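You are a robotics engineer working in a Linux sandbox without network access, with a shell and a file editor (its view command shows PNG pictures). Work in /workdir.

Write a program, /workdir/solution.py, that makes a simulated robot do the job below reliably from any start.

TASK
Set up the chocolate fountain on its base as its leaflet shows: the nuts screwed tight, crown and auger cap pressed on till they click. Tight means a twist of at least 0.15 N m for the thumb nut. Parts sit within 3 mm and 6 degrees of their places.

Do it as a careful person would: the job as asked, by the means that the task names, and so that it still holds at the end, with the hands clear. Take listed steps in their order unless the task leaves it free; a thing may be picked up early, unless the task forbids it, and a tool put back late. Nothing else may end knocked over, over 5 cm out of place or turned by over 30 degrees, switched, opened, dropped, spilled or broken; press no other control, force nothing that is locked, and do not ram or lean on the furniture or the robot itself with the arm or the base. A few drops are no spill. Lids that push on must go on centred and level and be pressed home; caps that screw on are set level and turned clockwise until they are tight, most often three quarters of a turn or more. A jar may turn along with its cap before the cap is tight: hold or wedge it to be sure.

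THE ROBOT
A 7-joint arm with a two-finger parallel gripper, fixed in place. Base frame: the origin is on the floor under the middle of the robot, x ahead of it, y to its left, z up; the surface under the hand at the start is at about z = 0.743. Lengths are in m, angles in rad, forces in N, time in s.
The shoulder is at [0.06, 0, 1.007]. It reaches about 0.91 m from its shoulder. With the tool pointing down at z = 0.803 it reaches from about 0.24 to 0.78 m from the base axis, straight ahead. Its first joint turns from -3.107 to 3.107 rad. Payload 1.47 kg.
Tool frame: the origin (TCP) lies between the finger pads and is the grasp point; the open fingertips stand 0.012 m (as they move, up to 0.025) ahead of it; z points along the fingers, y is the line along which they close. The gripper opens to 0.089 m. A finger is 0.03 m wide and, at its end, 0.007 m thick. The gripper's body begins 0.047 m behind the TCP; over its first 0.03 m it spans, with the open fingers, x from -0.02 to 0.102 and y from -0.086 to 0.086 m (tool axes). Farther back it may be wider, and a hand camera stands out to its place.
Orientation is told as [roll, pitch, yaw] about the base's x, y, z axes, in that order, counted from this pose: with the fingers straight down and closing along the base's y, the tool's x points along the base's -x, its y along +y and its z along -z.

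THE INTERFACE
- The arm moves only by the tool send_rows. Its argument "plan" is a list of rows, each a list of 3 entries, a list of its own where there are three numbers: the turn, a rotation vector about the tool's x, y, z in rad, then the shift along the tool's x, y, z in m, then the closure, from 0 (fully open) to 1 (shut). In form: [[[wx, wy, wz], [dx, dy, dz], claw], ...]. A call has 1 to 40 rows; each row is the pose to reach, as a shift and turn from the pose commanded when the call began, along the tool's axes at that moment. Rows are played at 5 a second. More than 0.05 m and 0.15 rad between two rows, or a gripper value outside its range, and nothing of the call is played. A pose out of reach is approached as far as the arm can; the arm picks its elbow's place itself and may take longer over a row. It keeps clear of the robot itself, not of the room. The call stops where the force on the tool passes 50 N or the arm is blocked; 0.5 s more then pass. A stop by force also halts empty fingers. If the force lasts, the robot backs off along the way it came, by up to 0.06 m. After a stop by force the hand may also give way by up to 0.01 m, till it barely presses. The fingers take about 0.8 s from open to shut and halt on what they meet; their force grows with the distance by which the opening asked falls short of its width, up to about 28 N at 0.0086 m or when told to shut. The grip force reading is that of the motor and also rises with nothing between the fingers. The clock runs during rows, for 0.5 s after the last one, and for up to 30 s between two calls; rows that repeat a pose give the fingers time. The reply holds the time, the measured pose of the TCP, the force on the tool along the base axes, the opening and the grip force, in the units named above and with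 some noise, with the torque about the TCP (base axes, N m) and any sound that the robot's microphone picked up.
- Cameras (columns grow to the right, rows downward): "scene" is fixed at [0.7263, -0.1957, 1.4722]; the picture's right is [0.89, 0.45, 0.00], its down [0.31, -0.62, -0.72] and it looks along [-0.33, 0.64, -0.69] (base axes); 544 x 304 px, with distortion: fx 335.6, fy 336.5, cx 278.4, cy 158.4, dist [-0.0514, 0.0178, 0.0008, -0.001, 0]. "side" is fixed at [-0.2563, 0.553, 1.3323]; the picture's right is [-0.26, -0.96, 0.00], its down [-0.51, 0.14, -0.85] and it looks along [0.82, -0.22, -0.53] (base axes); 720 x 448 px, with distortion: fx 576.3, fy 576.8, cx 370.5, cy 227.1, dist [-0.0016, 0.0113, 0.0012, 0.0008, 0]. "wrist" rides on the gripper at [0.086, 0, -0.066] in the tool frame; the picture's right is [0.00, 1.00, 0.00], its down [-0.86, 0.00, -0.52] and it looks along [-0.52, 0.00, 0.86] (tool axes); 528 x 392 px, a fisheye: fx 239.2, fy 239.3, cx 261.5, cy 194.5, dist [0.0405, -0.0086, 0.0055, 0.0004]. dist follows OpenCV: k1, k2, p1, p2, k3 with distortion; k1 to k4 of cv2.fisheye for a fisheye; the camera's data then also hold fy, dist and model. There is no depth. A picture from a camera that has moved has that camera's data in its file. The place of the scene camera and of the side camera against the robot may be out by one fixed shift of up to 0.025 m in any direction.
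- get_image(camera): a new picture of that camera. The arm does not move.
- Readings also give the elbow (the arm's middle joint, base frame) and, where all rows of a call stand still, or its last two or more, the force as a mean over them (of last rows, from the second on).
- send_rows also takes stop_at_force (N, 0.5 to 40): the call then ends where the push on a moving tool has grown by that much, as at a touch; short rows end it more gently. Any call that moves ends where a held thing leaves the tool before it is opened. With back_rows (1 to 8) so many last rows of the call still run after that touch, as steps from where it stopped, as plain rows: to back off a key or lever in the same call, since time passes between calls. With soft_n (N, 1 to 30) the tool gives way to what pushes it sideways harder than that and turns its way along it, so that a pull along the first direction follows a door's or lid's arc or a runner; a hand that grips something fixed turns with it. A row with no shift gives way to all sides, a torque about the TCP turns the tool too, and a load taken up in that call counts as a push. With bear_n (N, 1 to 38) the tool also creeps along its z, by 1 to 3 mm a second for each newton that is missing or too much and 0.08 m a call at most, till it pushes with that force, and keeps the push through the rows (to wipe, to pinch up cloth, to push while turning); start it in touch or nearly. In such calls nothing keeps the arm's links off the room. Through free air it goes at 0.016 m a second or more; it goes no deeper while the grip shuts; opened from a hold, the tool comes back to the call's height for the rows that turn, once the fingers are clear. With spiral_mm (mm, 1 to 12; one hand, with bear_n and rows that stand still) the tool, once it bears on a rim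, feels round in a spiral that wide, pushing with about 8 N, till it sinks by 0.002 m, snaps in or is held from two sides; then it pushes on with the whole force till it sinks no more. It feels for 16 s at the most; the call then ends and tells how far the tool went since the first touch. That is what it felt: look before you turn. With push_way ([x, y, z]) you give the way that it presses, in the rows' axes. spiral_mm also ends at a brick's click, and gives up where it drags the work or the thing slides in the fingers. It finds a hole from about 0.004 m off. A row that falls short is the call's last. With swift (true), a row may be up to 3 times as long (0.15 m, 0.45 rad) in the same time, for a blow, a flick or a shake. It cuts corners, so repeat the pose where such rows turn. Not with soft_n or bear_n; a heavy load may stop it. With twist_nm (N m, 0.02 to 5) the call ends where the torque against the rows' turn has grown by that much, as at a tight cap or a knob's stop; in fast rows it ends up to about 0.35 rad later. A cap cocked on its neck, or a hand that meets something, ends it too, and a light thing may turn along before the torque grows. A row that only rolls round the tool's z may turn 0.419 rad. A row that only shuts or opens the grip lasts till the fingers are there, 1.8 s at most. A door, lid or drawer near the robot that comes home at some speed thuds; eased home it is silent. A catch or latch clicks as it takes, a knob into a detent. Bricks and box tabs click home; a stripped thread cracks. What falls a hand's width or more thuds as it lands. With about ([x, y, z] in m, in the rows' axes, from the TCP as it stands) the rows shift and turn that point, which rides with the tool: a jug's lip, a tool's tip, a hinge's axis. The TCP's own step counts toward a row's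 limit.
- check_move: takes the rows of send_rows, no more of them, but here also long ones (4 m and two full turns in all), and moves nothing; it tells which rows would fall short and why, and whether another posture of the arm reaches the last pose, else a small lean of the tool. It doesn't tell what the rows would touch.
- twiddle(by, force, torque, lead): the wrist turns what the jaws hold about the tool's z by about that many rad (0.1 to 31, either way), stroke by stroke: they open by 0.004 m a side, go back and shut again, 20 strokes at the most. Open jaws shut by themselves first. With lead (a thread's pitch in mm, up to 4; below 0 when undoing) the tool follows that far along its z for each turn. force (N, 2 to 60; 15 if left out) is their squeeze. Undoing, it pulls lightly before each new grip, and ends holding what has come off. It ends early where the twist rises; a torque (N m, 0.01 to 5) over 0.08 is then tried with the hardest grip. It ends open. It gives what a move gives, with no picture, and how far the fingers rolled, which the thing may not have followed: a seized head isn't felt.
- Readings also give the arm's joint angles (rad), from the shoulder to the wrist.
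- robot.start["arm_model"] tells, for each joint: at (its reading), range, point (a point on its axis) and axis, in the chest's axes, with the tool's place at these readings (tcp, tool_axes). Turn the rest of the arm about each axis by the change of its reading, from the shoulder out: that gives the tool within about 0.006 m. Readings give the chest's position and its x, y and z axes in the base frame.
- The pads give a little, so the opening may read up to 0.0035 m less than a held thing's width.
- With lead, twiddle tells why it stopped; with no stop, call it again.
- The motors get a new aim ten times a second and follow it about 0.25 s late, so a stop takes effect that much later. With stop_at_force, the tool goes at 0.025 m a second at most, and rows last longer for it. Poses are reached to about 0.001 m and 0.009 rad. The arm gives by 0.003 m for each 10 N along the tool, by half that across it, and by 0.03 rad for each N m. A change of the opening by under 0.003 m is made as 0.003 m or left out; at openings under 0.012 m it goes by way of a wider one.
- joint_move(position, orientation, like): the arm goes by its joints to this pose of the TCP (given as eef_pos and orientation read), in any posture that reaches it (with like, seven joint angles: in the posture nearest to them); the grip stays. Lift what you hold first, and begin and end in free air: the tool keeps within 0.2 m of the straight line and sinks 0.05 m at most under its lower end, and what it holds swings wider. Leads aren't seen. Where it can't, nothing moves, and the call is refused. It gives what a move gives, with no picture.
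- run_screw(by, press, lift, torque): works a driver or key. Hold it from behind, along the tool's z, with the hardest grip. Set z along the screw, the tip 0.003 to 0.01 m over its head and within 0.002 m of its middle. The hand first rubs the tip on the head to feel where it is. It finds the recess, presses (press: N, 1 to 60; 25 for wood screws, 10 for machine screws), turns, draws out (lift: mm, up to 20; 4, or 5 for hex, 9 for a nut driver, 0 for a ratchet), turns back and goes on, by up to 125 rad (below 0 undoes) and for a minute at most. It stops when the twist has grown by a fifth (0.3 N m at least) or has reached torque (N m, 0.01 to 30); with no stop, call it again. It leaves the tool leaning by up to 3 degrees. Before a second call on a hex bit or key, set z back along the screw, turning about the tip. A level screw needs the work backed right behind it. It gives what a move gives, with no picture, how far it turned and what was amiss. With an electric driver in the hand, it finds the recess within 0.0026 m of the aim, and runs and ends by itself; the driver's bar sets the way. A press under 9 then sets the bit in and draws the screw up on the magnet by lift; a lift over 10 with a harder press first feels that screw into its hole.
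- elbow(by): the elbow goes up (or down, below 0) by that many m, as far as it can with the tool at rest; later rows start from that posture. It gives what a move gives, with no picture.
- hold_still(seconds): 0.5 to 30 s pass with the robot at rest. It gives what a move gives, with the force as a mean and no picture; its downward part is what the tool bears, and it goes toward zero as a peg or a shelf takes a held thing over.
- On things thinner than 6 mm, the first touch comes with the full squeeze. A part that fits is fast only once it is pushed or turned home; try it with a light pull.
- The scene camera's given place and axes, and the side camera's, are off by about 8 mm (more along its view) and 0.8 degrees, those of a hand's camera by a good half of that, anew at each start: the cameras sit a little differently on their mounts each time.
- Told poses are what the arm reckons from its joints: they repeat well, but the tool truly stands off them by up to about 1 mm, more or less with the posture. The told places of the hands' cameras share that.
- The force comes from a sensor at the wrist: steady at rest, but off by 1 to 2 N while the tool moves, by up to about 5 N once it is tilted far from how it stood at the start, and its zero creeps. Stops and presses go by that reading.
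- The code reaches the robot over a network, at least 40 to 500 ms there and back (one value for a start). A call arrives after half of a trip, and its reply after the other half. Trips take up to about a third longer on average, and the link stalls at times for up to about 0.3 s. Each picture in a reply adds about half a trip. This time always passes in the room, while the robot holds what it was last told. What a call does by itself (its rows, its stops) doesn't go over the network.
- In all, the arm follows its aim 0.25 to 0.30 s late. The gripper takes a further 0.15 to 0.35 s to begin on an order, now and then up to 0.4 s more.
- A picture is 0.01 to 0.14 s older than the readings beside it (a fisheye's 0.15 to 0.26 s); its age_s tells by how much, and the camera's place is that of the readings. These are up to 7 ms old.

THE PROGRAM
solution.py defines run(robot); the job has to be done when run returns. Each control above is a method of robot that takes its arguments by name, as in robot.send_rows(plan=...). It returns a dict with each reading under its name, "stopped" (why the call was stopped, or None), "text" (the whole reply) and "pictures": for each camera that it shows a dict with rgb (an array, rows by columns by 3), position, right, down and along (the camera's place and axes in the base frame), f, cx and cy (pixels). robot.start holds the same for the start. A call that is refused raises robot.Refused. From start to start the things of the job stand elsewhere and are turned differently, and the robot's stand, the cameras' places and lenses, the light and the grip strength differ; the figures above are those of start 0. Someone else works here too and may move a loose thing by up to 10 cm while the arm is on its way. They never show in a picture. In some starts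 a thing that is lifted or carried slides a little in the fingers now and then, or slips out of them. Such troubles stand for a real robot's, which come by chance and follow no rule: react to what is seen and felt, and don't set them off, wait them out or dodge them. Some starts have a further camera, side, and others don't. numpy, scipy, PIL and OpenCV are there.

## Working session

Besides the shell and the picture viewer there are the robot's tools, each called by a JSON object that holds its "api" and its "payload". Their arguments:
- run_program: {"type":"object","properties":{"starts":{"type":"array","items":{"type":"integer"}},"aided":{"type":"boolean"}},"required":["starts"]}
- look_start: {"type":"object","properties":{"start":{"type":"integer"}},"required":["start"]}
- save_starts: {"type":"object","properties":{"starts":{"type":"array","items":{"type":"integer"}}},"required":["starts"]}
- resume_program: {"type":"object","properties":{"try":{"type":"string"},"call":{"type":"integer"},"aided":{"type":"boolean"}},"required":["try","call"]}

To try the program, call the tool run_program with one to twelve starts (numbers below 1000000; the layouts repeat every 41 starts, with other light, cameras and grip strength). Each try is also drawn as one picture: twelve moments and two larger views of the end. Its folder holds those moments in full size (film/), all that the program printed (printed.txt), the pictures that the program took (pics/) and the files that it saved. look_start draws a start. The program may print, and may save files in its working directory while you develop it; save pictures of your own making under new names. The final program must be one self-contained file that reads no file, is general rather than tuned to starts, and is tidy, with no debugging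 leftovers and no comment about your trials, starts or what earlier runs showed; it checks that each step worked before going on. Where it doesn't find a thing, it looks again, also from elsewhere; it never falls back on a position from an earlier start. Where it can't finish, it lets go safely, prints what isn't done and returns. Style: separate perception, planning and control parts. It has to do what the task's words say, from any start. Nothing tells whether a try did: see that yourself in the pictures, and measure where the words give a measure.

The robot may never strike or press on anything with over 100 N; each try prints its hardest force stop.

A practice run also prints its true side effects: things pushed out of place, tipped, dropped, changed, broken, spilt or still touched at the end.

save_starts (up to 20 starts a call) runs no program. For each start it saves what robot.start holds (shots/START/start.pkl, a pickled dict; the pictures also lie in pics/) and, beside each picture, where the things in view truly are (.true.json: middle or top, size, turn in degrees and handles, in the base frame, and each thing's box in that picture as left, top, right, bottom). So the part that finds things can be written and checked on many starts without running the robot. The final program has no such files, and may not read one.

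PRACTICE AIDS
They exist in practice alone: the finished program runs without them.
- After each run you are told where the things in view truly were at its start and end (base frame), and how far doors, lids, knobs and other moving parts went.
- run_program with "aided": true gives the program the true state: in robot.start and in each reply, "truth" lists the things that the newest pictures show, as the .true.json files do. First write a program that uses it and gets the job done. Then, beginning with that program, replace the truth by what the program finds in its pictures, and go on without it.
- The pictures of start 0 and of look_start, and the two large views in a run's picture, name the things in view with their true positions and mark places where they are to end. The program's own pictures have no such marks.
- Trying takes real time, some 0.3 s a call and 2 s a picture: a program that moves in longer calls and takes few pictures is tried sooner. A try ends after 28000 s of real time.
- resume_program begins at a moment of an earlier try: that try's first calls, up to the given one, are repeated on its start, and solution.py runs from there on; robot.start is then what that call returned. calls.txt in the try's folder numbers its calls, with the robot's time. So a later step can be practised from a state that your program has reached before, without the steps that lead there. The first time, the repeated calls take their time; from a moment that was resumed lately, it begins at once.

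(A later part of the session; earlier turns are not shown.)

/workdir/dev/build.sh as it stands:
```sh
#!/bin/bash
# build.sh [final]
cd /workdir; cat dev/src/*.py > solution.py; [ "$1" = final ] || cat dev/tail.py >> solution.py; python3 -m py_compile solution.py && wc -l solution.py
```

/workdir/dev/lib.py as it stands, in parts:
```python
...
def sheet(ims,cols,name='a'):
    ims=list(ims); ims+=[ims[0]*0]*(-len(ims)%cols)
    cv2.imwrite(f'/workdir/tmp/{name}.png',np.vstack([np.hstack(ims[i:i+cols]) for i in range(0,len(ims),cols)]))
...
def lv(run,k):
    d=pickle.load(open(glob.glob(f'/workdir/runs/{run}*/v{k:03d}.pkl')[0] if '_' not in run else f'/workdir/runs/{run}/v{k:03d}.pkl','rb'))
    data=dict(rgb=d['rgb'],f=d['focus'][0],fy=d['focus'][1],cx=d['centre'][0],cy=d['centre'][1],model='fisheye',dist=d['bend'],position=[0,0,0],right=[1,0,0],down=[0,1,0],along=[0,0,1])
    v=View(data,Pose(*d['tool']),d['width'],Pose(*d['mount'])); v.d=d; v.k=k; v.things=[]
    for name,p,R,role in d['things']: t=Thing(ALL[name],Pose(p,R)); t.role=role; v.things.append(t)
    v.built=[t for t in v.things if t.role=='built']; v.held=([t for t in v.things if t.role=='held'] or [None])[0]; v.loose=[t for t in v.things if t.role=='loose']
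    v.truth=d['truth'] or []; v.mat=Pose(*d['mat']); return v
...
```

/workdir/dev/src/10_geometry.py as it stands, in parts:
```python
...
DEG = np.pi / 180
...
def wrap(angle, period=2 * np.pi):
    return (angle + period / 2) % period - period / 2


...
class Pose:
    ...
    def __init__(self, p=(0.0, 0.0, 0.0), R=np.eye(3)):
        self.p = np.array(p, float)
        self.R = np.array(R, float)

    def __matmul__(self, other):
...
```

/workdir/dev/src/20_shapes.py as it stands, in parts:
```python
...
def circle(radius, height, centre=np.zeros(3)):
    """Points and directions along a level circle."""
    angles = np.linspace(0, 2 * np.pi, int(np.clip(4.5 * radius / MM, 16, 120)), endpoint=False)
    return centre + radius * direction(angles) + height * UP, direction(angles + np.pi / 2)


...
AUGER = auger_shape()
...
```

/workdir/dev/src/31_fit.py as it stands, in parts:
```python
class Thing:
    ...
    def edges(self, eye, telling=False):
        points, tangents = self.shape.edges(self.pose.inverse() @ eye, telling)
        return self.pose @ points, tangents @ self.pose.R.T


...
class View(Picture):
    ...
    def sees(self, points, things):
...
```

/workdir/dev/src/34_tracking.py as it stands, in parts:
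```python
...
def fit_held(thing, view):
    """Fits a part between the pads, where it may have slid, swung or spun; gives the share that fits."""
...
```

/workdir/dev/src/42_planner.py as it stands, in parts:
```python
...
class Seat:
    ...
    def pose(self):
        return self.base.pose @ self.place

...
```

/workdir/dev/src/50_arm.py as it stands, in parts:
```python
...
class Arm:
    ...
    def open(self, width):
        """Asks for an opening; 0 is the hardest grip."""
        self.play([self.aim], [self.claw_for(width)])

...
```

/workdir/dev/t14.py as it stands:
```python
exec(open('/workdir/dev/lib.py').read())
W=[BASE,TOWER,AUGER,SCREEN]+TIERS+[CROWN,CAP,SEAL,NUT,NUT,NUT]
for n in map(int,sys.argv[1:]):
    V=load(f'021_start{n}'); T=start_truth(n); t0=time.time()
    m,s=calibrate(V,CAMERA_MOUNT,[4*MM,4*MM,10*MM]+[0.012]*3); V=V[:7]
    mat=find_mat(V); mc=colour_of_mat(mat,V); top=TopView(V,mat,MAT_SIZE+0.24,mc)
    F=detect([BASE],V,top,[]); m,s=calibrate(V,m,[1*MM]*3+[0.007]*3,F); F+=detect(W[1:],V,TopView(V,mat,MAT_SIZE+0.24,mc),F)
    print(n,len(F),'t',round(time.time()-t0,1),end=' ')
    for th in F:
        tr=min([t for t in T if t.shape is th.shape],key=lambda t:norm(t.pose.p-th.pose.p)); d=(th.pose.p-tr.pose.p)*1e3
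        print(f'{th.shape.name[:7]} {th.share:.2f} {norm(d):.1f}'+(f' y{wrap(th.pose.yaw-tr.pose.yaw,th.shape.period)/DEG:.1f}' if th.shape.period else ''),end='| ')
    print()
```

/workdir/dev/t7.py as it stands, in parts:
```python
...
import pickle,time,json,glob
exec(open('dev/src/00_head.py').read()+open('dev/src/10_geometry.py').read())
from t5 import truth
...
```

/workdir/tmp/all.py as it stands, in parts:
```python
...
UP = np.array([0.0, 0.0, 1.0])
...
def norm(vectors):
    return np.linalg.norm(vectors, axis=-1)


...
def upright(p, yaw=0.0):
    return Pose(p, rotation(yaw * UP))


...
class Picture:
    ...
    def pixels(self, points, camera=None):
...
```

{"api": "run_program", "payload": {"starts": [0,2,7,11], "aided": true}}

```text
start 0: the program ran to its end; ended at 344 s after 189 calls; force stops 0; side effects: none; picture: runs/024_start0/film.png
truly, at the start (base frame, m): fountain base middle [0.536, 0.45, 0.791], turned -47.0 degrees; shaft seal middle [0.325, 0.567, 0.748], turned 16.0 degrees; fountain auger middle [0.38, 0.497, 0.824], turned -45.0 degrees; fountain tower middle [0.427, 0.649, 0.822], turned 94.0 degrees; crumb screen middle [0.258, 0.471, 0.755], turned -44.0 degrees; largest tier middle [0.712, 0.314, 0.756], turned -47.0 degrees; large tier middle [0.508, 0.165, 0.756], turned -120.0 degrees; small tier middle [0.584, 0.27, 0.756], turned -42.0 degrees; smallest tier middle [0.435, 0.287, 0.756], turned -23.0 degrees; thumb nut middle [0.369, 0.546, 0.751], turned 115.0 degrees; thumb nut middle [0.644, 0.378, 0.751], turned 31.0 degrees; thumb nut middle [0.383, 0.225, 0.75], turned 119.0 degrees; fountain crown middle [0.369, 0.379, 0.754], turned 96.0 degrees; auger cap middle [0.316, 0.31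, 0.757], turned -53.0 degrees; lantern cell middle [0.649, 0.058, 0.774], turned -45.0 degrees; lantern cell middle [0.697, 0.106, 0.774], turned -45.0 degrees
truly, at the end (base frame, m): fountain base middle [0.536, 0.45, 0.791], turned -47.0 degrees; shaft seal middle [0.325, 0.567, 0.748], turned 16.0 degrees; fountain auger middle [0.38, 0.497, 0.824], turned -45.0 degrees; fountain tower middle [0.427, 0.649, 0.822], turned 94.0 degrees; crumb screen middle [0.258, 0.471, 0.755], turned -44.0 degrees; largest tier middle [0.712, 0.314, 0.756], turned -47.0 degrees; large tier middle [0.508, 0.165, 0.756], turned -120.0 degrees; small tier middle [0.584, 0.27, 0.756], turned -42.0 degrees; smallest tier middle [0.435, 0.287, 0.756], turned -23.0 degrees; thumb nut middle [0.369, 0.546, 0.751], turned 115.0 degrees; thumb nut middle [0.644, 0.378, 0.751], turned 31.0 degrees; thumb nut middle [0.383, 0.225, 0.75], turned 119.0 degrees; fountain crown middle [0.369, 0.379, 0.754], turned 96.0 degrees; auger cap middle [0.316, 0.31, 0.757], turned -53.0 degrees; lantern cell middle [0.649, 0.058, 0.774], turned -45.0 degrees; lantern cell middle [0.697, 0.106, 0.774], turned -45.0 degrees
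solution.py:78: RuntimeWarning: overflow encountered in matmul
  return Pose(self.p + self.R @ other.p, self.R @ other.R)
solution.py:82: RuntimeWarning: invalid value encountered in matmul
  return Pose(-self.p @ self.R, self.R.T)
solution.py:79: RuntimeWarning: invalid value encountered in matmul
  return np.asarray(other, float) @ self.R.T + self.p
solution.py:452: RuntimeWarning: invalid value encountered in matmul
  return self.pose @ points, tangents @ self.pose.R.T
solution.py:398: RuntimeWarning: invalid value encountered in matmul
  q = (points - camera.p) @ camera.R
solution.py:57: RuntimeWarning: invalid value encountered in divide
  return vectors / (norm(vectors)[..., None] + 1e-12)
solution.py:78: RuntimeWarning: invalid value encountered in matmul
  return Pose(self.p + self.R @ other.p, self.R @ other.R)
solution.py:82: RuntimeWarning: overflow encountered in matmul
  return Pose(-self.p @ self.R, self.R.T)
solution.py:78: RuntimeWarning: invalid value encountered in add
  return Pose(self.p + self.R @ other.p, self.R @ other.R)
Once more: the base is not to be found.
Once more: the base is not to be found.
Once more: the base is not to be found.
  s = (x.conj() * x).real
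Once more: the base is not to be found.
Stopped: the base is not to be found. Not done: shaft seal, auger, tower, thumb nut, thumb nut, thumb nut, crumb screen, largest tier, large tier, small tier, smallest tier, crown, auger cap.
time 342.9 calls 189 views 60

start 2: the program ran to its end; ended at 316 s after 201 calls; force stops 0; side effects: none; picture: runs/024_start2/film.png
truly, at the start (base frame, m): fountain base middle [0.506, 0.427, 0.791], turned 46.0 degrees; shaft seal middle [0.415, 0.52, 0.748], turned -90.0 degrees; fountain auger middle [0.309, 0.426, 0.824], turned -45.0 degrees; fountain tower middle [0.27, 0.51, 0.822], turned -48.0 degrees; crumb screen middle [0.174, 0.41, 0.755], turned -44.0 degrees; largest tier middle [0.666, 0.278, 0.756], turned 93.0 degrees; large tier middle [0.494, 0.043, 0.756], turned 110.0 degrees; small tier middle [0.484, 0.222, 0.756], turned -49.0 degrees; smallest tier middle [0.367, 0.254, 0.756], turned 146.0 degrees; thumb nut middle [0.259, 0.24, 0.751], turned 70.0 degrees; thumb nut middle [0.346, 0.165, 0.751], turned -60.0 degrees; thumb nut middle [0.223, 0.299, 0.751], turned 19.0 degrees; fountain crown middle [0.297, 0.347, 0.754], turned -116.0 degrees; auger cap middle [0.569, 0.147, 0.757], turned 108.0 degrees
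truly, at the end (base frame, m): fountain base middle [0.506, 0.427, 0.791], turned 46.0 degrees; shaft seal middle [0.415, 0.52, 0.748], turned -90.0 degrees; fountain auger middle [0.309, 0.426, 0.824], turned -45.0 degrees; fountain tower middle [0.27, 0.51, 0.822], turned -48.0 degrees; crumb screen middle [0.174, 0.41, 0.755], turned -44.0 degrees; largest tier middle [0.666, 0.278, 0.756], turned 93.0 degrees; large tier middle [0.494, 0.043, 0.756], turned 110.0 degrees; small tier middle [0.484, 0.222, 0.756], turned -49.0 degrees; smallest tier middle [0.367, 0.254, 0.756], turned 146.0 degrees; thumb nut middle [0.259, 0.24, 0.751], turned 70.0 degrees; thumb nut middle [0.346, 0.165, 0.751], turned -60.0 degrees; thumb nut middle [0.223, 0.299, 0.751], turned 19.0 degrees; fountain crown middle [0.297, 0.347, 0.754], turned -116.0 degrees; auger cap middle [0.569, 0.147, 0.757], turned 108.0 degrees; lantern cell middle [0.627, 0.035, 0.774], turned -45.0 degrees; lantern cell middle [0.578, -0.013, 0.774], turned -45.0 degrees
solution.py:82: RuntimeWarning: overflow encountered in matmul
  return Pose(-self.p @ self.R, self.R.T)
solution.py:78: RuntimeWarning: overflow encountered in matmul
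  return Pose(self.p + self.R @ other.p, self.R @ other.R)
solution.py:78: RuntimeWarning: invalid value encountered in add
  return Pose(self.p + self.R @ other.p, self.R @ other.R)
solution.py:79: RuntimeWarning: invalid value encountered in matmul
  return np.asarray(other, float) @ self.R.T + self.p
solution.py:452: RuntimeWarning: invalid value encountered in matmul
  return self.pose @ points, tangents @ self.pose.R.T
solution.py:78: RuntimeWarning: invalid value encountered in matmul
  return Pose(self.p + self.R @ other.p, self.R @ other.R)
  s = (x.conj() * x).real
solution.py:82: RuntimeWarning: invalid value encountered in matmul
  return Pose(-self.p @ self.R, self.R.T)
solution.py:398: RuntimeWarning: invalid value encountered in matmul
  q = (points - camera.p) @ camera.R
solution.py:57: RuntimeWarning: invalid value encountered in divide
  return vectors / (norm(vectors)[..., None] + 1e-12)
Once more: the base is not to be found.
Once more: the base is not to be found.
Once more: the base is not to be found.
Once more: the base is not to be found.
Stopped: the base is not to be found. Not done: shaft seal, auger, tower, thumb nut, thumb nut, thumb nut, crumb screen, largest tier, large tier, small tier, smallest tier, crown, auger cap.
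time 316.2 calls 201 views 60

start 7: the program ran to its end; ended at 339 s after 195 calls; force stops 0; side effects: none; picture: runs/024_start7/film.png
truly, at the start (base frame, m): fountain base middle [0.55, -0.107, 0.791], turned -90.0 degrees; shaft seal middle [0.327, -0.094, 0.748], turned -83.0 degrees; fountain auger middle [0.47, 0.033, 0.824], turned -90.0 degrees; fountain tower middle [0.627, 0.07, 0.822], turned -101.0 degrees; crumb screen middle [0.354, 0.107, 0.755], turned -89.0 degrees; largest tier middle [0.638, -0.314, 0.756], turned -7.0 degrees; large tier middle [0.353, -0.343, 0.756], turned -90.0 degrees; small tier middle [0.488, -0.281, 0.756], turned -160.0 degrees; smallest tier middle [0.356, -0.191, 0.756], turned 10.0 degrees; thumb nut middle [0.427, -0.193, 0.751], turned 62.0 degrees; thumb nut middle [0.468, -0.367, 0.751], turned -59.0 degrees; thumb nut middle [0.462, 0.092, 0.751], turned -126.0 degrees; fountain crown middle [0.394, -0.082, 0.754], turned -83.0 degrees; auger cap middle [0.286, -0.258, 0.757], turned -96.0 degrees
truly, at the end (base frame, m): fountain base middle [0.55, -0.107, 0.791], turned -90.0 degrees; shaft seal middle [0.327, -0.094, 0.748], turned -83.0 degrees; fountain auger middle [0.47, 0.033, 0.824], turned -90.0 degrees; fountain tower middle [0.627, 0.07, 0.822], turned -101.0 degrees; crumb screen middle [0.354, 0.107, 0.755], turned -89.0 degrees; largest tier middle [0.638, -0.314, 0.756], turned -7.0 degrees; large tier middle [0.353, -0.343, 0.756], turned -90.0 degrees; small tier middle [0.488, -0.281, 0.756], turned -160.0 degrees; smallest tier middle [0.356, -0.191, 0.756], turned 10.0 degrees; thumb nut middle [0.427, -0.193, 0.751], turned 62.0 degrees; thumb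 nut middle [0.468, -0.367, 0.751], turned -59.0 degrees; thumb nut middle [0.462, 0.092, 0.751], turned -126.0 degrees; fountain crown middle [0.394, -0.082, 0.754], turned -83.0 degrees; auger cap middle [0.286, -0.258, 0.757], turned -96.0 degrees; lantern cell middle [0.418, -0.468, 0.774], turned -90.0 degrees; lantern cell middle [0.35, -0.468, 0.774], turned -90.0 degrees
solution.py:82: RuntimeWarning: overflow encountered in matmul
  return Pose(-self.p @ self.R, self.R.T)
solution.py:78: RuntimeWarning: overflow encountered in matmul
  return Pose(self.p + self.R @ other.p, self.R @ other.R)
solution.py:78: RuntimeWarning: invalid value encountered in add
  return Pose(self.p + self.R @ other.p, self.R @ other.R)
solution.py:79: RuntimeWarning: invalid value encountered in matmul
  return np.asarray(other, float) @ self.R.T + self.p
solution.py:452: RuntimeWarning: invalid value encountered in matmul
  return self.pose @ points, tangents @ self.pose.R.T
solution.py:78: RuntimeWarning: invalid value encountered in matmul
  return Pose(self.p + self.R @ other.p, self.R @ other.R)
solution.py:82: RuntimeWarning: invalid value encountered in matmul
  return Pose(-self.p @ self.R, self.R.T)
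solution.py:398: RuntimeWarning: invalid value encountered in matmul
  q = (points - camera.p) @ camera.R
solution.py:57: RuntimeWarning: invalid value encountered in divide
  return vectors / (norm(vectors)[..., None] + 1e-12)
Once more: the base is not to be found.
solution.py:176: RuntimeWarning: invalid value encountered in scalar multiply
  cosine = (radius + widening / rise * (eye[2] - height)) / (np.hypot(*eye[:2]) + 1e-9)
Once more: the base is not to be found.
Once more: the base is not to be found.
  s = (x.conj() * x).real
Once more: the base is not to be found.
Stopped: the base is not to be found. Not done: shaft seal, auger, tower, thumb nut, thumb nut, thumb nut, crumb screen, largest tier, large tier, small tier, smallest tier, crown, auger cap.
time 338.4 calls 195 views 60

start 11: the program ran to its end; ended at 366 s after 209 calls; force stops 0; side effects: none; picture: runs/024_start11/film.png
truly, at the start (base frame, m): fountain base middle [0.677, 0.313, 0.791], turned -45.0 degrees; shaft seal middle [0.404, 0.471, 0.746], turned 102.0 degrees; fountain auger middle [0.521, 0.356, 0.824], turned -45.0 degrees; fountain tower middle [0.564, 0.508, 0.822], turned -112.0 degrees; crumb screen middle [0.401, 0.327, 0.755], turned -45.0 degrees; largest tier middle [0.845, 0.218, 0.756], turned 40.0 degrees; large tier middle [0.704, -0.027, 0.756], turned 50.0 degrees; small tier middle [0.746, 0.133, 0.756], turned -43.0 degrees; smallest tier middle [0.622, 0.159, 0.756], turned -49.0 degrees; thumb nut middle [0.561, 0.375, 0.751], turned 56.0 degrees; thumb nut middle [0.656, 0.074, 0.751], turned -161.0 degrees; thumb nut middle [0.611, 0.05, 0.751], turned -84.0 degrees; fountain crown middle [0.515, 0.206, 0.754], turned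 -58.0 degrees; auger cap middle [0.806, 0.076, 0.757], turned -21.0 degrees
truly, at the end (base frame, m): fountain base middle [0.677, 0.313, 0.791], turned -45.0 degrees; shaft seal middle [0.404, 0.471, 0.746], turned 102.0 degrees; fountain auger middle [0.521, 0.356, 0.824], turned -45.0 degrees; fountain tower middle [0.564, 0.508, 0.822], turned -112.0 degrees; crumb screen middle [0.401, 0.327, 0.755], turned -45.0 degrees; largest tier middle [0.845, 0.218, 0.756], turned 40.0 degrees; large tier middle [0.704, -0.027, 0.756], turned 50.0 degrees; small tier middle [0.746, 0.133, 0.756], turned -43.0 degrees; smallest tier middle [0.622, 0.159, 0.756], turned -49.0 degrees; thumb nut middle [0.561, 0.375, 0.751], turned 56.0 degrees; thumb nut middle [0.656, 0.074, 0.751], turned -161.0 degrees; thumb nut middle [0.611, 0.05, 0.751], turned -84.0 degrees; fountain crown middle [0.515, 0.206, 0.754], turned -58.0 degrees; auger cap middle [0.806, 0.076, 0.757], turned -21.0 degrees; lantern cell middle [0.839, -0.035, 0.774], turned -45.0 degrees; lantern cell middle [0.791, -0.083, 0.774], turned -45.0 degrees
solution.py:78: RuntimeWarning: overflow encountered in matmul
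  return Pose(self.p + self.R @ other.p, self.R @ other.R)
solution.py:82: RuntimeWarning: invalid value encountered in matmul
  return Pose(-self.p @ self.R, self.R.T)
solution.py:79: RuntimeWarning: invalid value encountered in matmul
  return np.asarray(other, float) @ self.R.T + self.p
solution.py:452: RuntimeWarning: invalid value encountered in matmul
  return self.pose @ points, tangents @ self.pose.R.T
solution.py:398: RuntimeWarning: invalid value encountered in matmul
  q = (points - camera.p) @ camera.R
solution.py:57: RuntimeWarning: invalid value encountered in divide
  return vectors / (norm(vectors)[..., None] + 1e-12)
solution.py:78: RuntimeWarning: invalid value encountered in matmul
  return Pose(self.p + self.R @ other.p, self.R @ other.R)
solution.py:82: RuntimeWarning: overflow encountered in matmul
  return Pose(-self.p @ self.R, self.R.T)
solution.py:78: RuntimeWarning: invalid value encountered in add
  return Pose(self.p + self.R @ other.p, self.R @ other.R)
  s = (x.conj() * x).real
Once more: the base is not to be found.
Once more: the base is not to be found.
Once more: the base is not to be found.
Once more: the base is not to be found.
Stopped: the base is not to be found. Not done: shaft seal, auger, tower, thumb nut, thumb nut, thumb nut, crumb screen, largest tier, large tier, small tier, smallest tier, crown, auger cap.
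time 365.4 calls 209 views 60
```

```bash
cd /workdir; cat > dev/ed.py <<'EOF'
def sub(p,a,b):
    p='/workdir/dev/src/'+p; s=open(p).read(); assert s.count(a)==1,(p,a,s.count(a)); open(p,'w').write(s.replace(a,b))
def between(p,a,b,new):
    p='/workdir/dev/src/'+p; s=open(p).read(); i=s.index(a); j=s.index(b,i) if b else len(s); open(p,'w').write(s[:i]+new+s[j:])
EOF
python3 - <<'EOF'
exec(open('/workdir/dev/ed.py').read())
sub('10_geometry.py','''        self.R = np.array(R, float)
''','''        R = np.asarray(R, float)
        self.R = 1.5 * R - 0.5 * R @ R.T @ R  # keeps rounding errors from growing
''')
EOF
python3 dev/t14.py 2 7; python3 - <<'EOF'
exec(open('/workdir/dev/lib.py').read())
for run,ks in (('023_start7',range(8,24)),('023_start11',range(8,26))):
  for k in ks:
    v=lv(run,k); t=v.held
    if t is None: continue
    p=t.pose; t0=time.time(); s=fit_held(t,v); print(k,t.shape.name[:5],'%.2f'%s,(t.pose.p-p.p)*1e3,'%.1f'%(wrap(t.pose.yaw-p.yaw)/DEG),'%.1fs'%(time.time()-t0),end=' | ')
EOF
dev/build.sh
```

```text
2 14 t 19.4 base 0.35 1.0 y0.4| tower 0.47 1.5 y-0.0| crumb s 0.56 1.0| smalles 0.69 1.3| small t 0.69 1.1| largest 0.64 2.3| large t 0.57 1.0| crown 0.57 0.7| auger 0.46 2.0 y27.1| shaft s 0.81 1.6| auger c 0.71 1.1| thumb n 0.64 1.5| thumb n 0.63 0.7| thumb n 0.60 0.9| 
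7 14 t 18.3 base 0.52 0.8 y0.3| tower 0.47 1.7 y-0.1| crumb s 0.55 0.6| small t 0.65 1.2| largest 0.62 1.6| crown 0.59 0.8| smalles 0.59 0.9| large t 0.56 0.7| auger 0.42 1.4 y48.6| shaft s 0.79 0.5| thumb n 0.69 1.3| auger c 0.68 1.5| thumb n 0.56 1.0| thumb n 0.55 2.0| 
8 shaft 0.58 [ 0.94 -1.51 -2.42] -0.0 0.0s | 9 shaft 0.56 [ 0.04 -0.03 -0.02] 0.0 0.0s | 14 auger 0.42 [ 0.64 -0.14 -0.14] -1.5 0.1s | 15 auger 0.52 [0.15 0.47 0.03] 35.2 0.1s | 19 tower 0.45 [1.05 0.09 0.11] -0.3 0.3s | 20 tower 0.57 [ -8.87 -25.7    0.87] -9.5 0.3s | 21 tower 0.53 [-0.04 -0.12  0.25] -8.3 0.3s | 22 tower 0.51 [-0.08  0.17  0.27] -7.9 0.3s | 23 tower 0.50 [-0.25  0.05  0.1 ] -7.2 0.4s | 8 shaft 0.53 [-0.02  0.06 -0.01] 0.0 0.0s | 9 shaft 0.45 [ 0.08  0.1  -0.04] -0.0 0.0s | 14 auger 0.48 [ 0.02 -0.26  0.14] 7.2 0.1s | 15 auger 0.48 [-0.21  0.04  0.1 ] 7.2 0.1s | 19 tower 0.44 [0.78 0.06 0.16] -0.1 0.3s | 20 tower 0.51 [-1.52  0.1  -0.31] -0.3 0.3s | 21 tower 0.52 [ 0.22 -0.32  0.05] 0.2 0.3s | 25 thumb 0.64 [0.18 0.09 0.32] 0.0 0.0s | 1994 solution.py
```

```bash
cd /workdir; python3 - <<'EOF'
exec(open('/workdir/dev/lib.py').read())
ims=[]
for run in ('023_start7','023_start11'):
  for k in (12,13,14,16):
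    v=lv(run,k); t=[x for x in v.things if x.shape is AUGER][0]; tr=[x for x in v.truth if 'auger' in x['name'] and 'cap' not in x['name']][0]
    t.pose=t.pose@upright([0,0,0],wrap(tr['yaw']*DEG-t.pose.yaw))
    c=v.pixels(t.pose@(0.143*UP)); half=0.024/norm(t.pose@(0.143*UP)-v.camera.p)*240; sc=190/half
    M=np.array([[sc,0,-(c[0]-half)*sc],[0,sc,-(c[1]-half)*sc]]); im=cv2.warpAffine(v.rgb[...,::-1],M,(380,380),flags=cv2.INTER_CUBIC)
    P=t.edges(v.camera.p)[0]
    for u in v.pixels(P[v.sees(P,[t])]): cv2.circle(im,tuple(int(a) for a in (M@[*u,1])*16),13,(0,0,255),-1,cv2.LINE_AA,4)
    ims.append(im)
sheet(ims,4)
EOF
```

```text
(no output)
```

View /workdir/tmp/a.png

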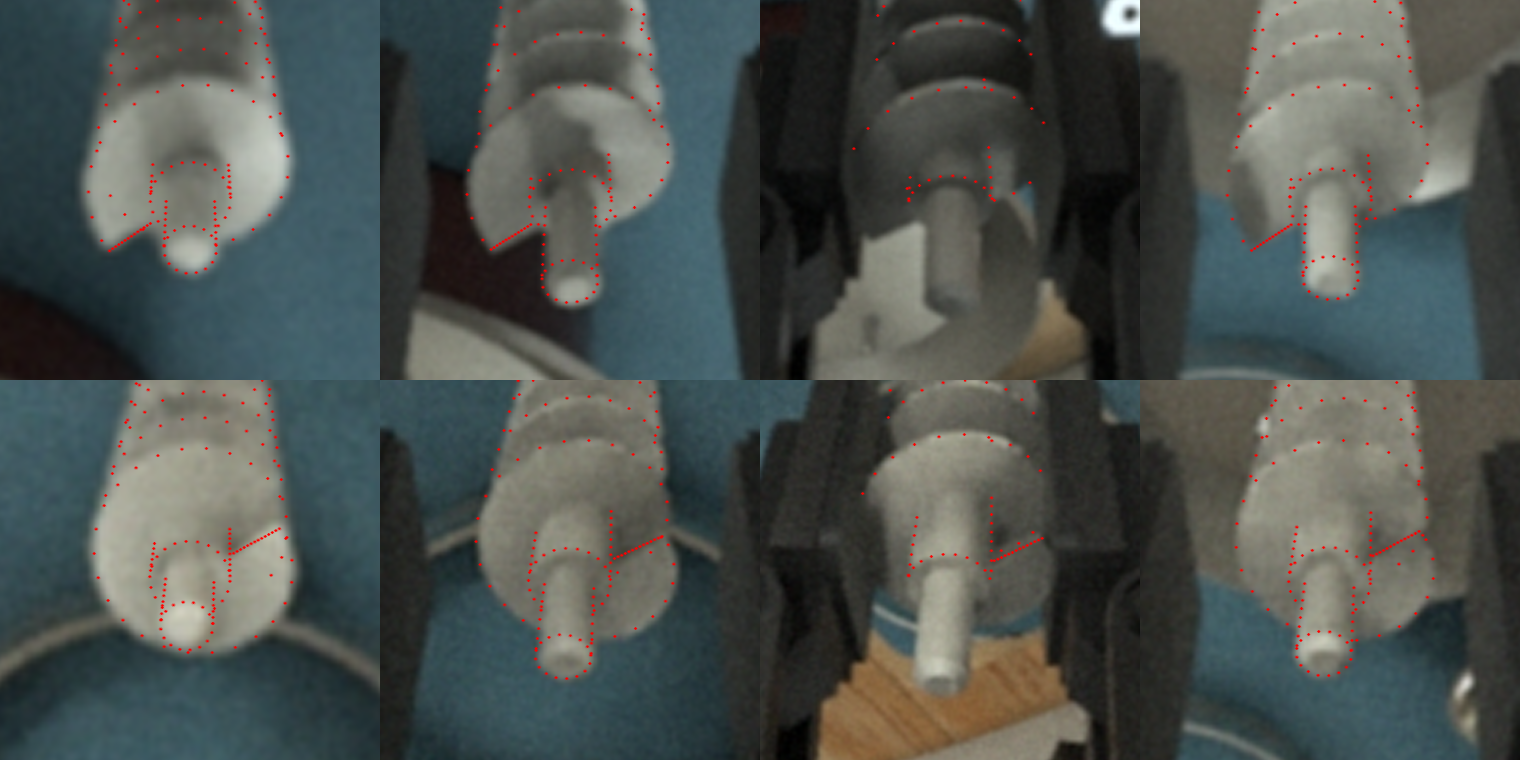

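```bash
cd /workdir; for r in 008 009 010 011 012; do echo == $r; grep -h "auger" runs/${r}_*/printed.txt | cut -c1-110 | head -14; done; cat dev/exp/e3.py dev/exp/e5.py
```

```text
== 008
      fountain auger [0.47, 0.033, 0.824] -90.0 0 [0.743, 0.905]
      auger cap [0.342, -0.087, 0.757] 64.0 0 [0.743, 0.771]
      fountain auger [0.47, 0.033, 0.824] -90.0 0 [0.743, 0.905]
      auger cap [0.342, -0.087, 0.757] 64.0 0 [0.743, 0.771]
      fountain auger [0.55, -0.107, 0.923] -47.0 0 [0.842, 1.004]
      fountain auger [0.55, -0.107, 0.917] -47.0 0 [0.836, 0.998]
== 009
      fountain auger [0.551, -0.107, 0.914] -82.0 1 [0.833, 0.995]
      fountain auger [0.551, -0.107, 0.906] -82.0 1 [0.825, 0.987]
== 010
      fountain auger [0.55, -0.108, 0.913] -90.0 1 [0.832, 0.994]
      fountain auger [0.55, -0.108, 0.913] -90.0 1 [0.832, 0.994]
      fountain auger [0.55, -0.108, 0.913] -90.0 1 [0.832, 0.994]
== 011
== 012
      fountain auger [0.55, -0.107, 0.906] -90.0 0 [0.825, 0.987]
      fountain auger [0.55, -0.108, 0.906] -90.0 0 [0.825, 0.987]
def run(robot):
    a=Arm(robot); B=np.array([0.55,-0.107,0.815]); a.claw=1.
    h=-0.3
    for d in (30,22,16,12,8,4,0):
        a.move([B[0],B[1],0.967],tag=None,hold=1,free=False); a.sync()
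        a.move([B[0],B[1],0.966],att(h+np.radians(d)),hold=2,tag=None)
        a.move([B[0],B[1],0.959],step=0.001,hold=2,free=False,tag=f'try{d}')
        if a.F[2]<3: break
    a.snap('down',names=['fountain auger','base'])
    for k in range(20):
        a.move(a.cp-0.001*UP,hold=1,free=False,tag='dn')
        if a.F[2]>12: break
    a.snap('down',names=['fountain auger','seal'])
def run(robot):
    a=Arm(robot); a.claw=1-0.0125/0.0888
    a.move([0.5503,-0.107,0.859],hold=2)
    for f in (8,14,20,26,32,38):
        a.send([(a.cp,a.cR)]*10,f'bear{f}',bear_n=f,soft_n=1.0)
        if a.p[2]<0.8506: break
    a.snap('d',names=['seal','base'])
    a.move(a.cp+0.04*UP,hold=2,claw=0.5); a.snap('after',names=['seal','base'])
```

```bash
cd /workdir && ls && ls dev dev/src && wc -l dev/src/*.py && cat dev/build.sh && cat dev/tail.py
```

```text
__pycache__
dev
mont.py
pics
runs
shots
solution.py
start0
tmp
up.py
dev:
L
V
base0.py
build.sh
cal0.py
cam0.py
circ0.py
ed.py
exp
fing0.py
kin0.py
lib.py
src
t1.py
t10.py
t11.py
t12.py
t13.py
t14.py
t15.py
t16.py
t17.py
t18.py
t19.py
t2.py
t20.py
t21.py
t3.py
t4.py
t5.py
t6.py
t7.py
t8.py
t9.py
tail.py

dev/src:
00_head.py
10_geometry.py
20_shapes.py
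30_views.py
31_fit.py
32_search.py
33_scene.py
34_tracking.py
41_kinematics.py
42_planner.py
50_arm.py
60_worker.py
70_job.py
   15 dev/src/00_head.py
  114 dev/src/10_geometry.py
  229 dev/src/20_shapes.py
   81 dev/src/30_views.py
  228 dev/src/31_fit.py
  162 dev/src/32_search.py
   48 dev/src/33_scene.py
   56 dev/src/34_tracking.py
   73 dev/src/41_kinematics.py
  325 dev/src/42_planner.py
  117 dev/src/50_arm.py
  239 dev/src/60_worker.py
  240 dev/src/70_job.py
 1927 total
#!/bin/bash
# build.sh [final]
cd /workdir; cat dev/src/*.py > solution.py; [ "$1" = final ] || cat dev/tail.py >> solution.py; python3 -m py_compile solution.py && wc -l solution.py


# ---------------------------------------------------------------- development only
import pickle, time, traceback, functools
_L=open('log.txt','w'); _S={'n':0,'t':0,'views':[],'truth':{},'depth':0,'job':None}
np.set_printoptions(suppress=True,linewidth=250,precision=1)
def _log(*a): print(f"{_S['n']:4d} {_S['t']:6.1f}",' '*_S['depth'],*a,file=_L,flush=True)
class _Robot:
    def __init__(s,r): s.r=r; s.start=r.start; s.Refused=r.Refused
    def __getattr__(s,name):
        def call(**k):
            _S['n']+=1
            try: rep=getattr(s.r,name)(**k)
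            except s.r.Refused as e: _log('REFUSED',name,e); raise
            _S['t']=rep.get('time_s',_S['t'])
            if name!='get_image':
                extra=[l for l in rep['text'].split('\n') if l.startswith(('heard','stopped'))]
                _log('.',name[:4],len(k.get('plan',())),{a:b for a,b in k.items() if a in('stop_at_force','twist_nm')} or '',np.array(rep['eef_pos'])*1e3,'F',np.array(rep['wrist_force']),'w %.1f g %.0f'%(rep['gripper_width']*1e3,rep['grip_force']),'q',np.array(rep['joint angles']),*[e[:90] for e in extra])
            else: _S['truth']=rep.get('truth')
            return rep
        return call
def _fmt(x):
    if isinstance(x,Thing): return f"<{x.shape.name} {x.pose.p*1e3} t{x.pose.tilt/DEG:.1f}"+(f" y{x.pose.yaw/DEG:.1f}" if x.shape.period else '')+f" s{getattr(x,'share',0):.2f}>"
    if isinstance(x,Seat): return f"seat{x.pose.p*1e3}"
    if isinstance(x,Shape): return x.name
    if isinstance(x,Pose): return f"P{x.p*1e3}h{(heading_of(x.R[:,1])+np.pi/2)/DEG:.0f}/{np.arccos(min(1,abs(x.R[2,2])))/DEG:.0f}"
    if isinstance(x,View): return f"v{x.index}"
    if isinstance(x,(list,tuple)): return '['+' '.join(map(_fmt,x[:15]))+']' if x and not isinstance(x[0],Pose) else '[..]'
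    if isinstance(x,(float,np.floating)): return f"{x:.4f}"
    if isinstance(x,np.ndarray): return str(np.round(x,4).tolist())
    return '' if callable(x) else str(x)
def _wrap(cls,name,after=None):
    f=getattr(cls,name)
    @functools.wraps(f)
    def g(s,*a,**k):
        _log('>',name,*map(_fmt,a)); _S['depth']+=1; t=time.process_time()
        try: r=f(s,*a,**k)
        except Trouble as e: _log('TROUBLE',name,e); raise
        finally: _S['depth']-=1
        _log('<',name,_fmt(r) if r is not None else '',after(s,*a) if after else '',f'cpu{time.process_time()-t:.0f}')
        return r
    setattr(cls,name,g)
_look=Worker.look
def _look2(s):
    v=_look(s); v.index=len(_S['views']); _S['views'].append(1)
    names={id(x):k for k,x in globals().items() if isinstance(x,Shape)}
    things=[(t.shape.name,t.pose.p,t.pose.R,'built' if t in s.scene.built else 'held' if t is s.held else 'loose') for t in s.scene.things+([s.held] if s.held else [])]
    pickle.dump(dict(rgb=v.rgb,focus=v.focus,centre=v.centre,bend=v.bend,tool=(v.tool.p,v.tool.R),width=v.width,mount=(s.mount.p,s.mount.R),things=things,truth=_S['truth'],call=_S['n'],mat=(s.scene.mat.p,s.scene.mat.R),mat_colour=s.scene.mat_colour),open(f'v{v.index:03d}.pkl','wb'))
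    _log('view',v.index); return v
Worker.look=_look2
def _wrapf(name,after):
    f=globals()[name]
    def g(*a,**k):
        pre=after(*a); r=f(*a,**k); _log('=',name,pre,'->',after(*a),_fmt(r)); return r
    globals()[name]=g
for _n in('refit','fit_held','fit_seated'): _wrapf(_n,lambda t,*a:_fmt(t))
_wrapf('fit_fountain',lambda b,*a:_fmt(b[0]))
_wrap(Worker,'survey',lambda s,*a:_fmt(s.scene.things)+' mount '+str(np.r_[(CAMERA_MOUNT.inverse()@s.mount).p,rotation_vector((CAMERA_MOUNT.inverse()@s.mount).R)]*1e3))
_wrap(Worker,'lower_to',lambda s,seat,*a:'h %.1f'%(s.height_over(seat)*1e3))
_wrap(Job,'tighten',lambda s,*a:np.round(s.twists,2).tolist())
for _n in('put_down','travel','untangle','pick','bring','release','press','sits'): _wrap(Worker,_n)
for _n in [n for n in vars(Job) if n.startswith(('fit_','turn_base','screw_down','recover'))]: _wrap(Job,_n)
_run=run
def run(robot):
    try: _run(_Robot(robot))
    except Exception: _log(traceback.format_exc()); print(traceback.format_exc()[-900:])
    print('time',_S['t'],'calls',_S['n'],'views',len(_S['views']))
```

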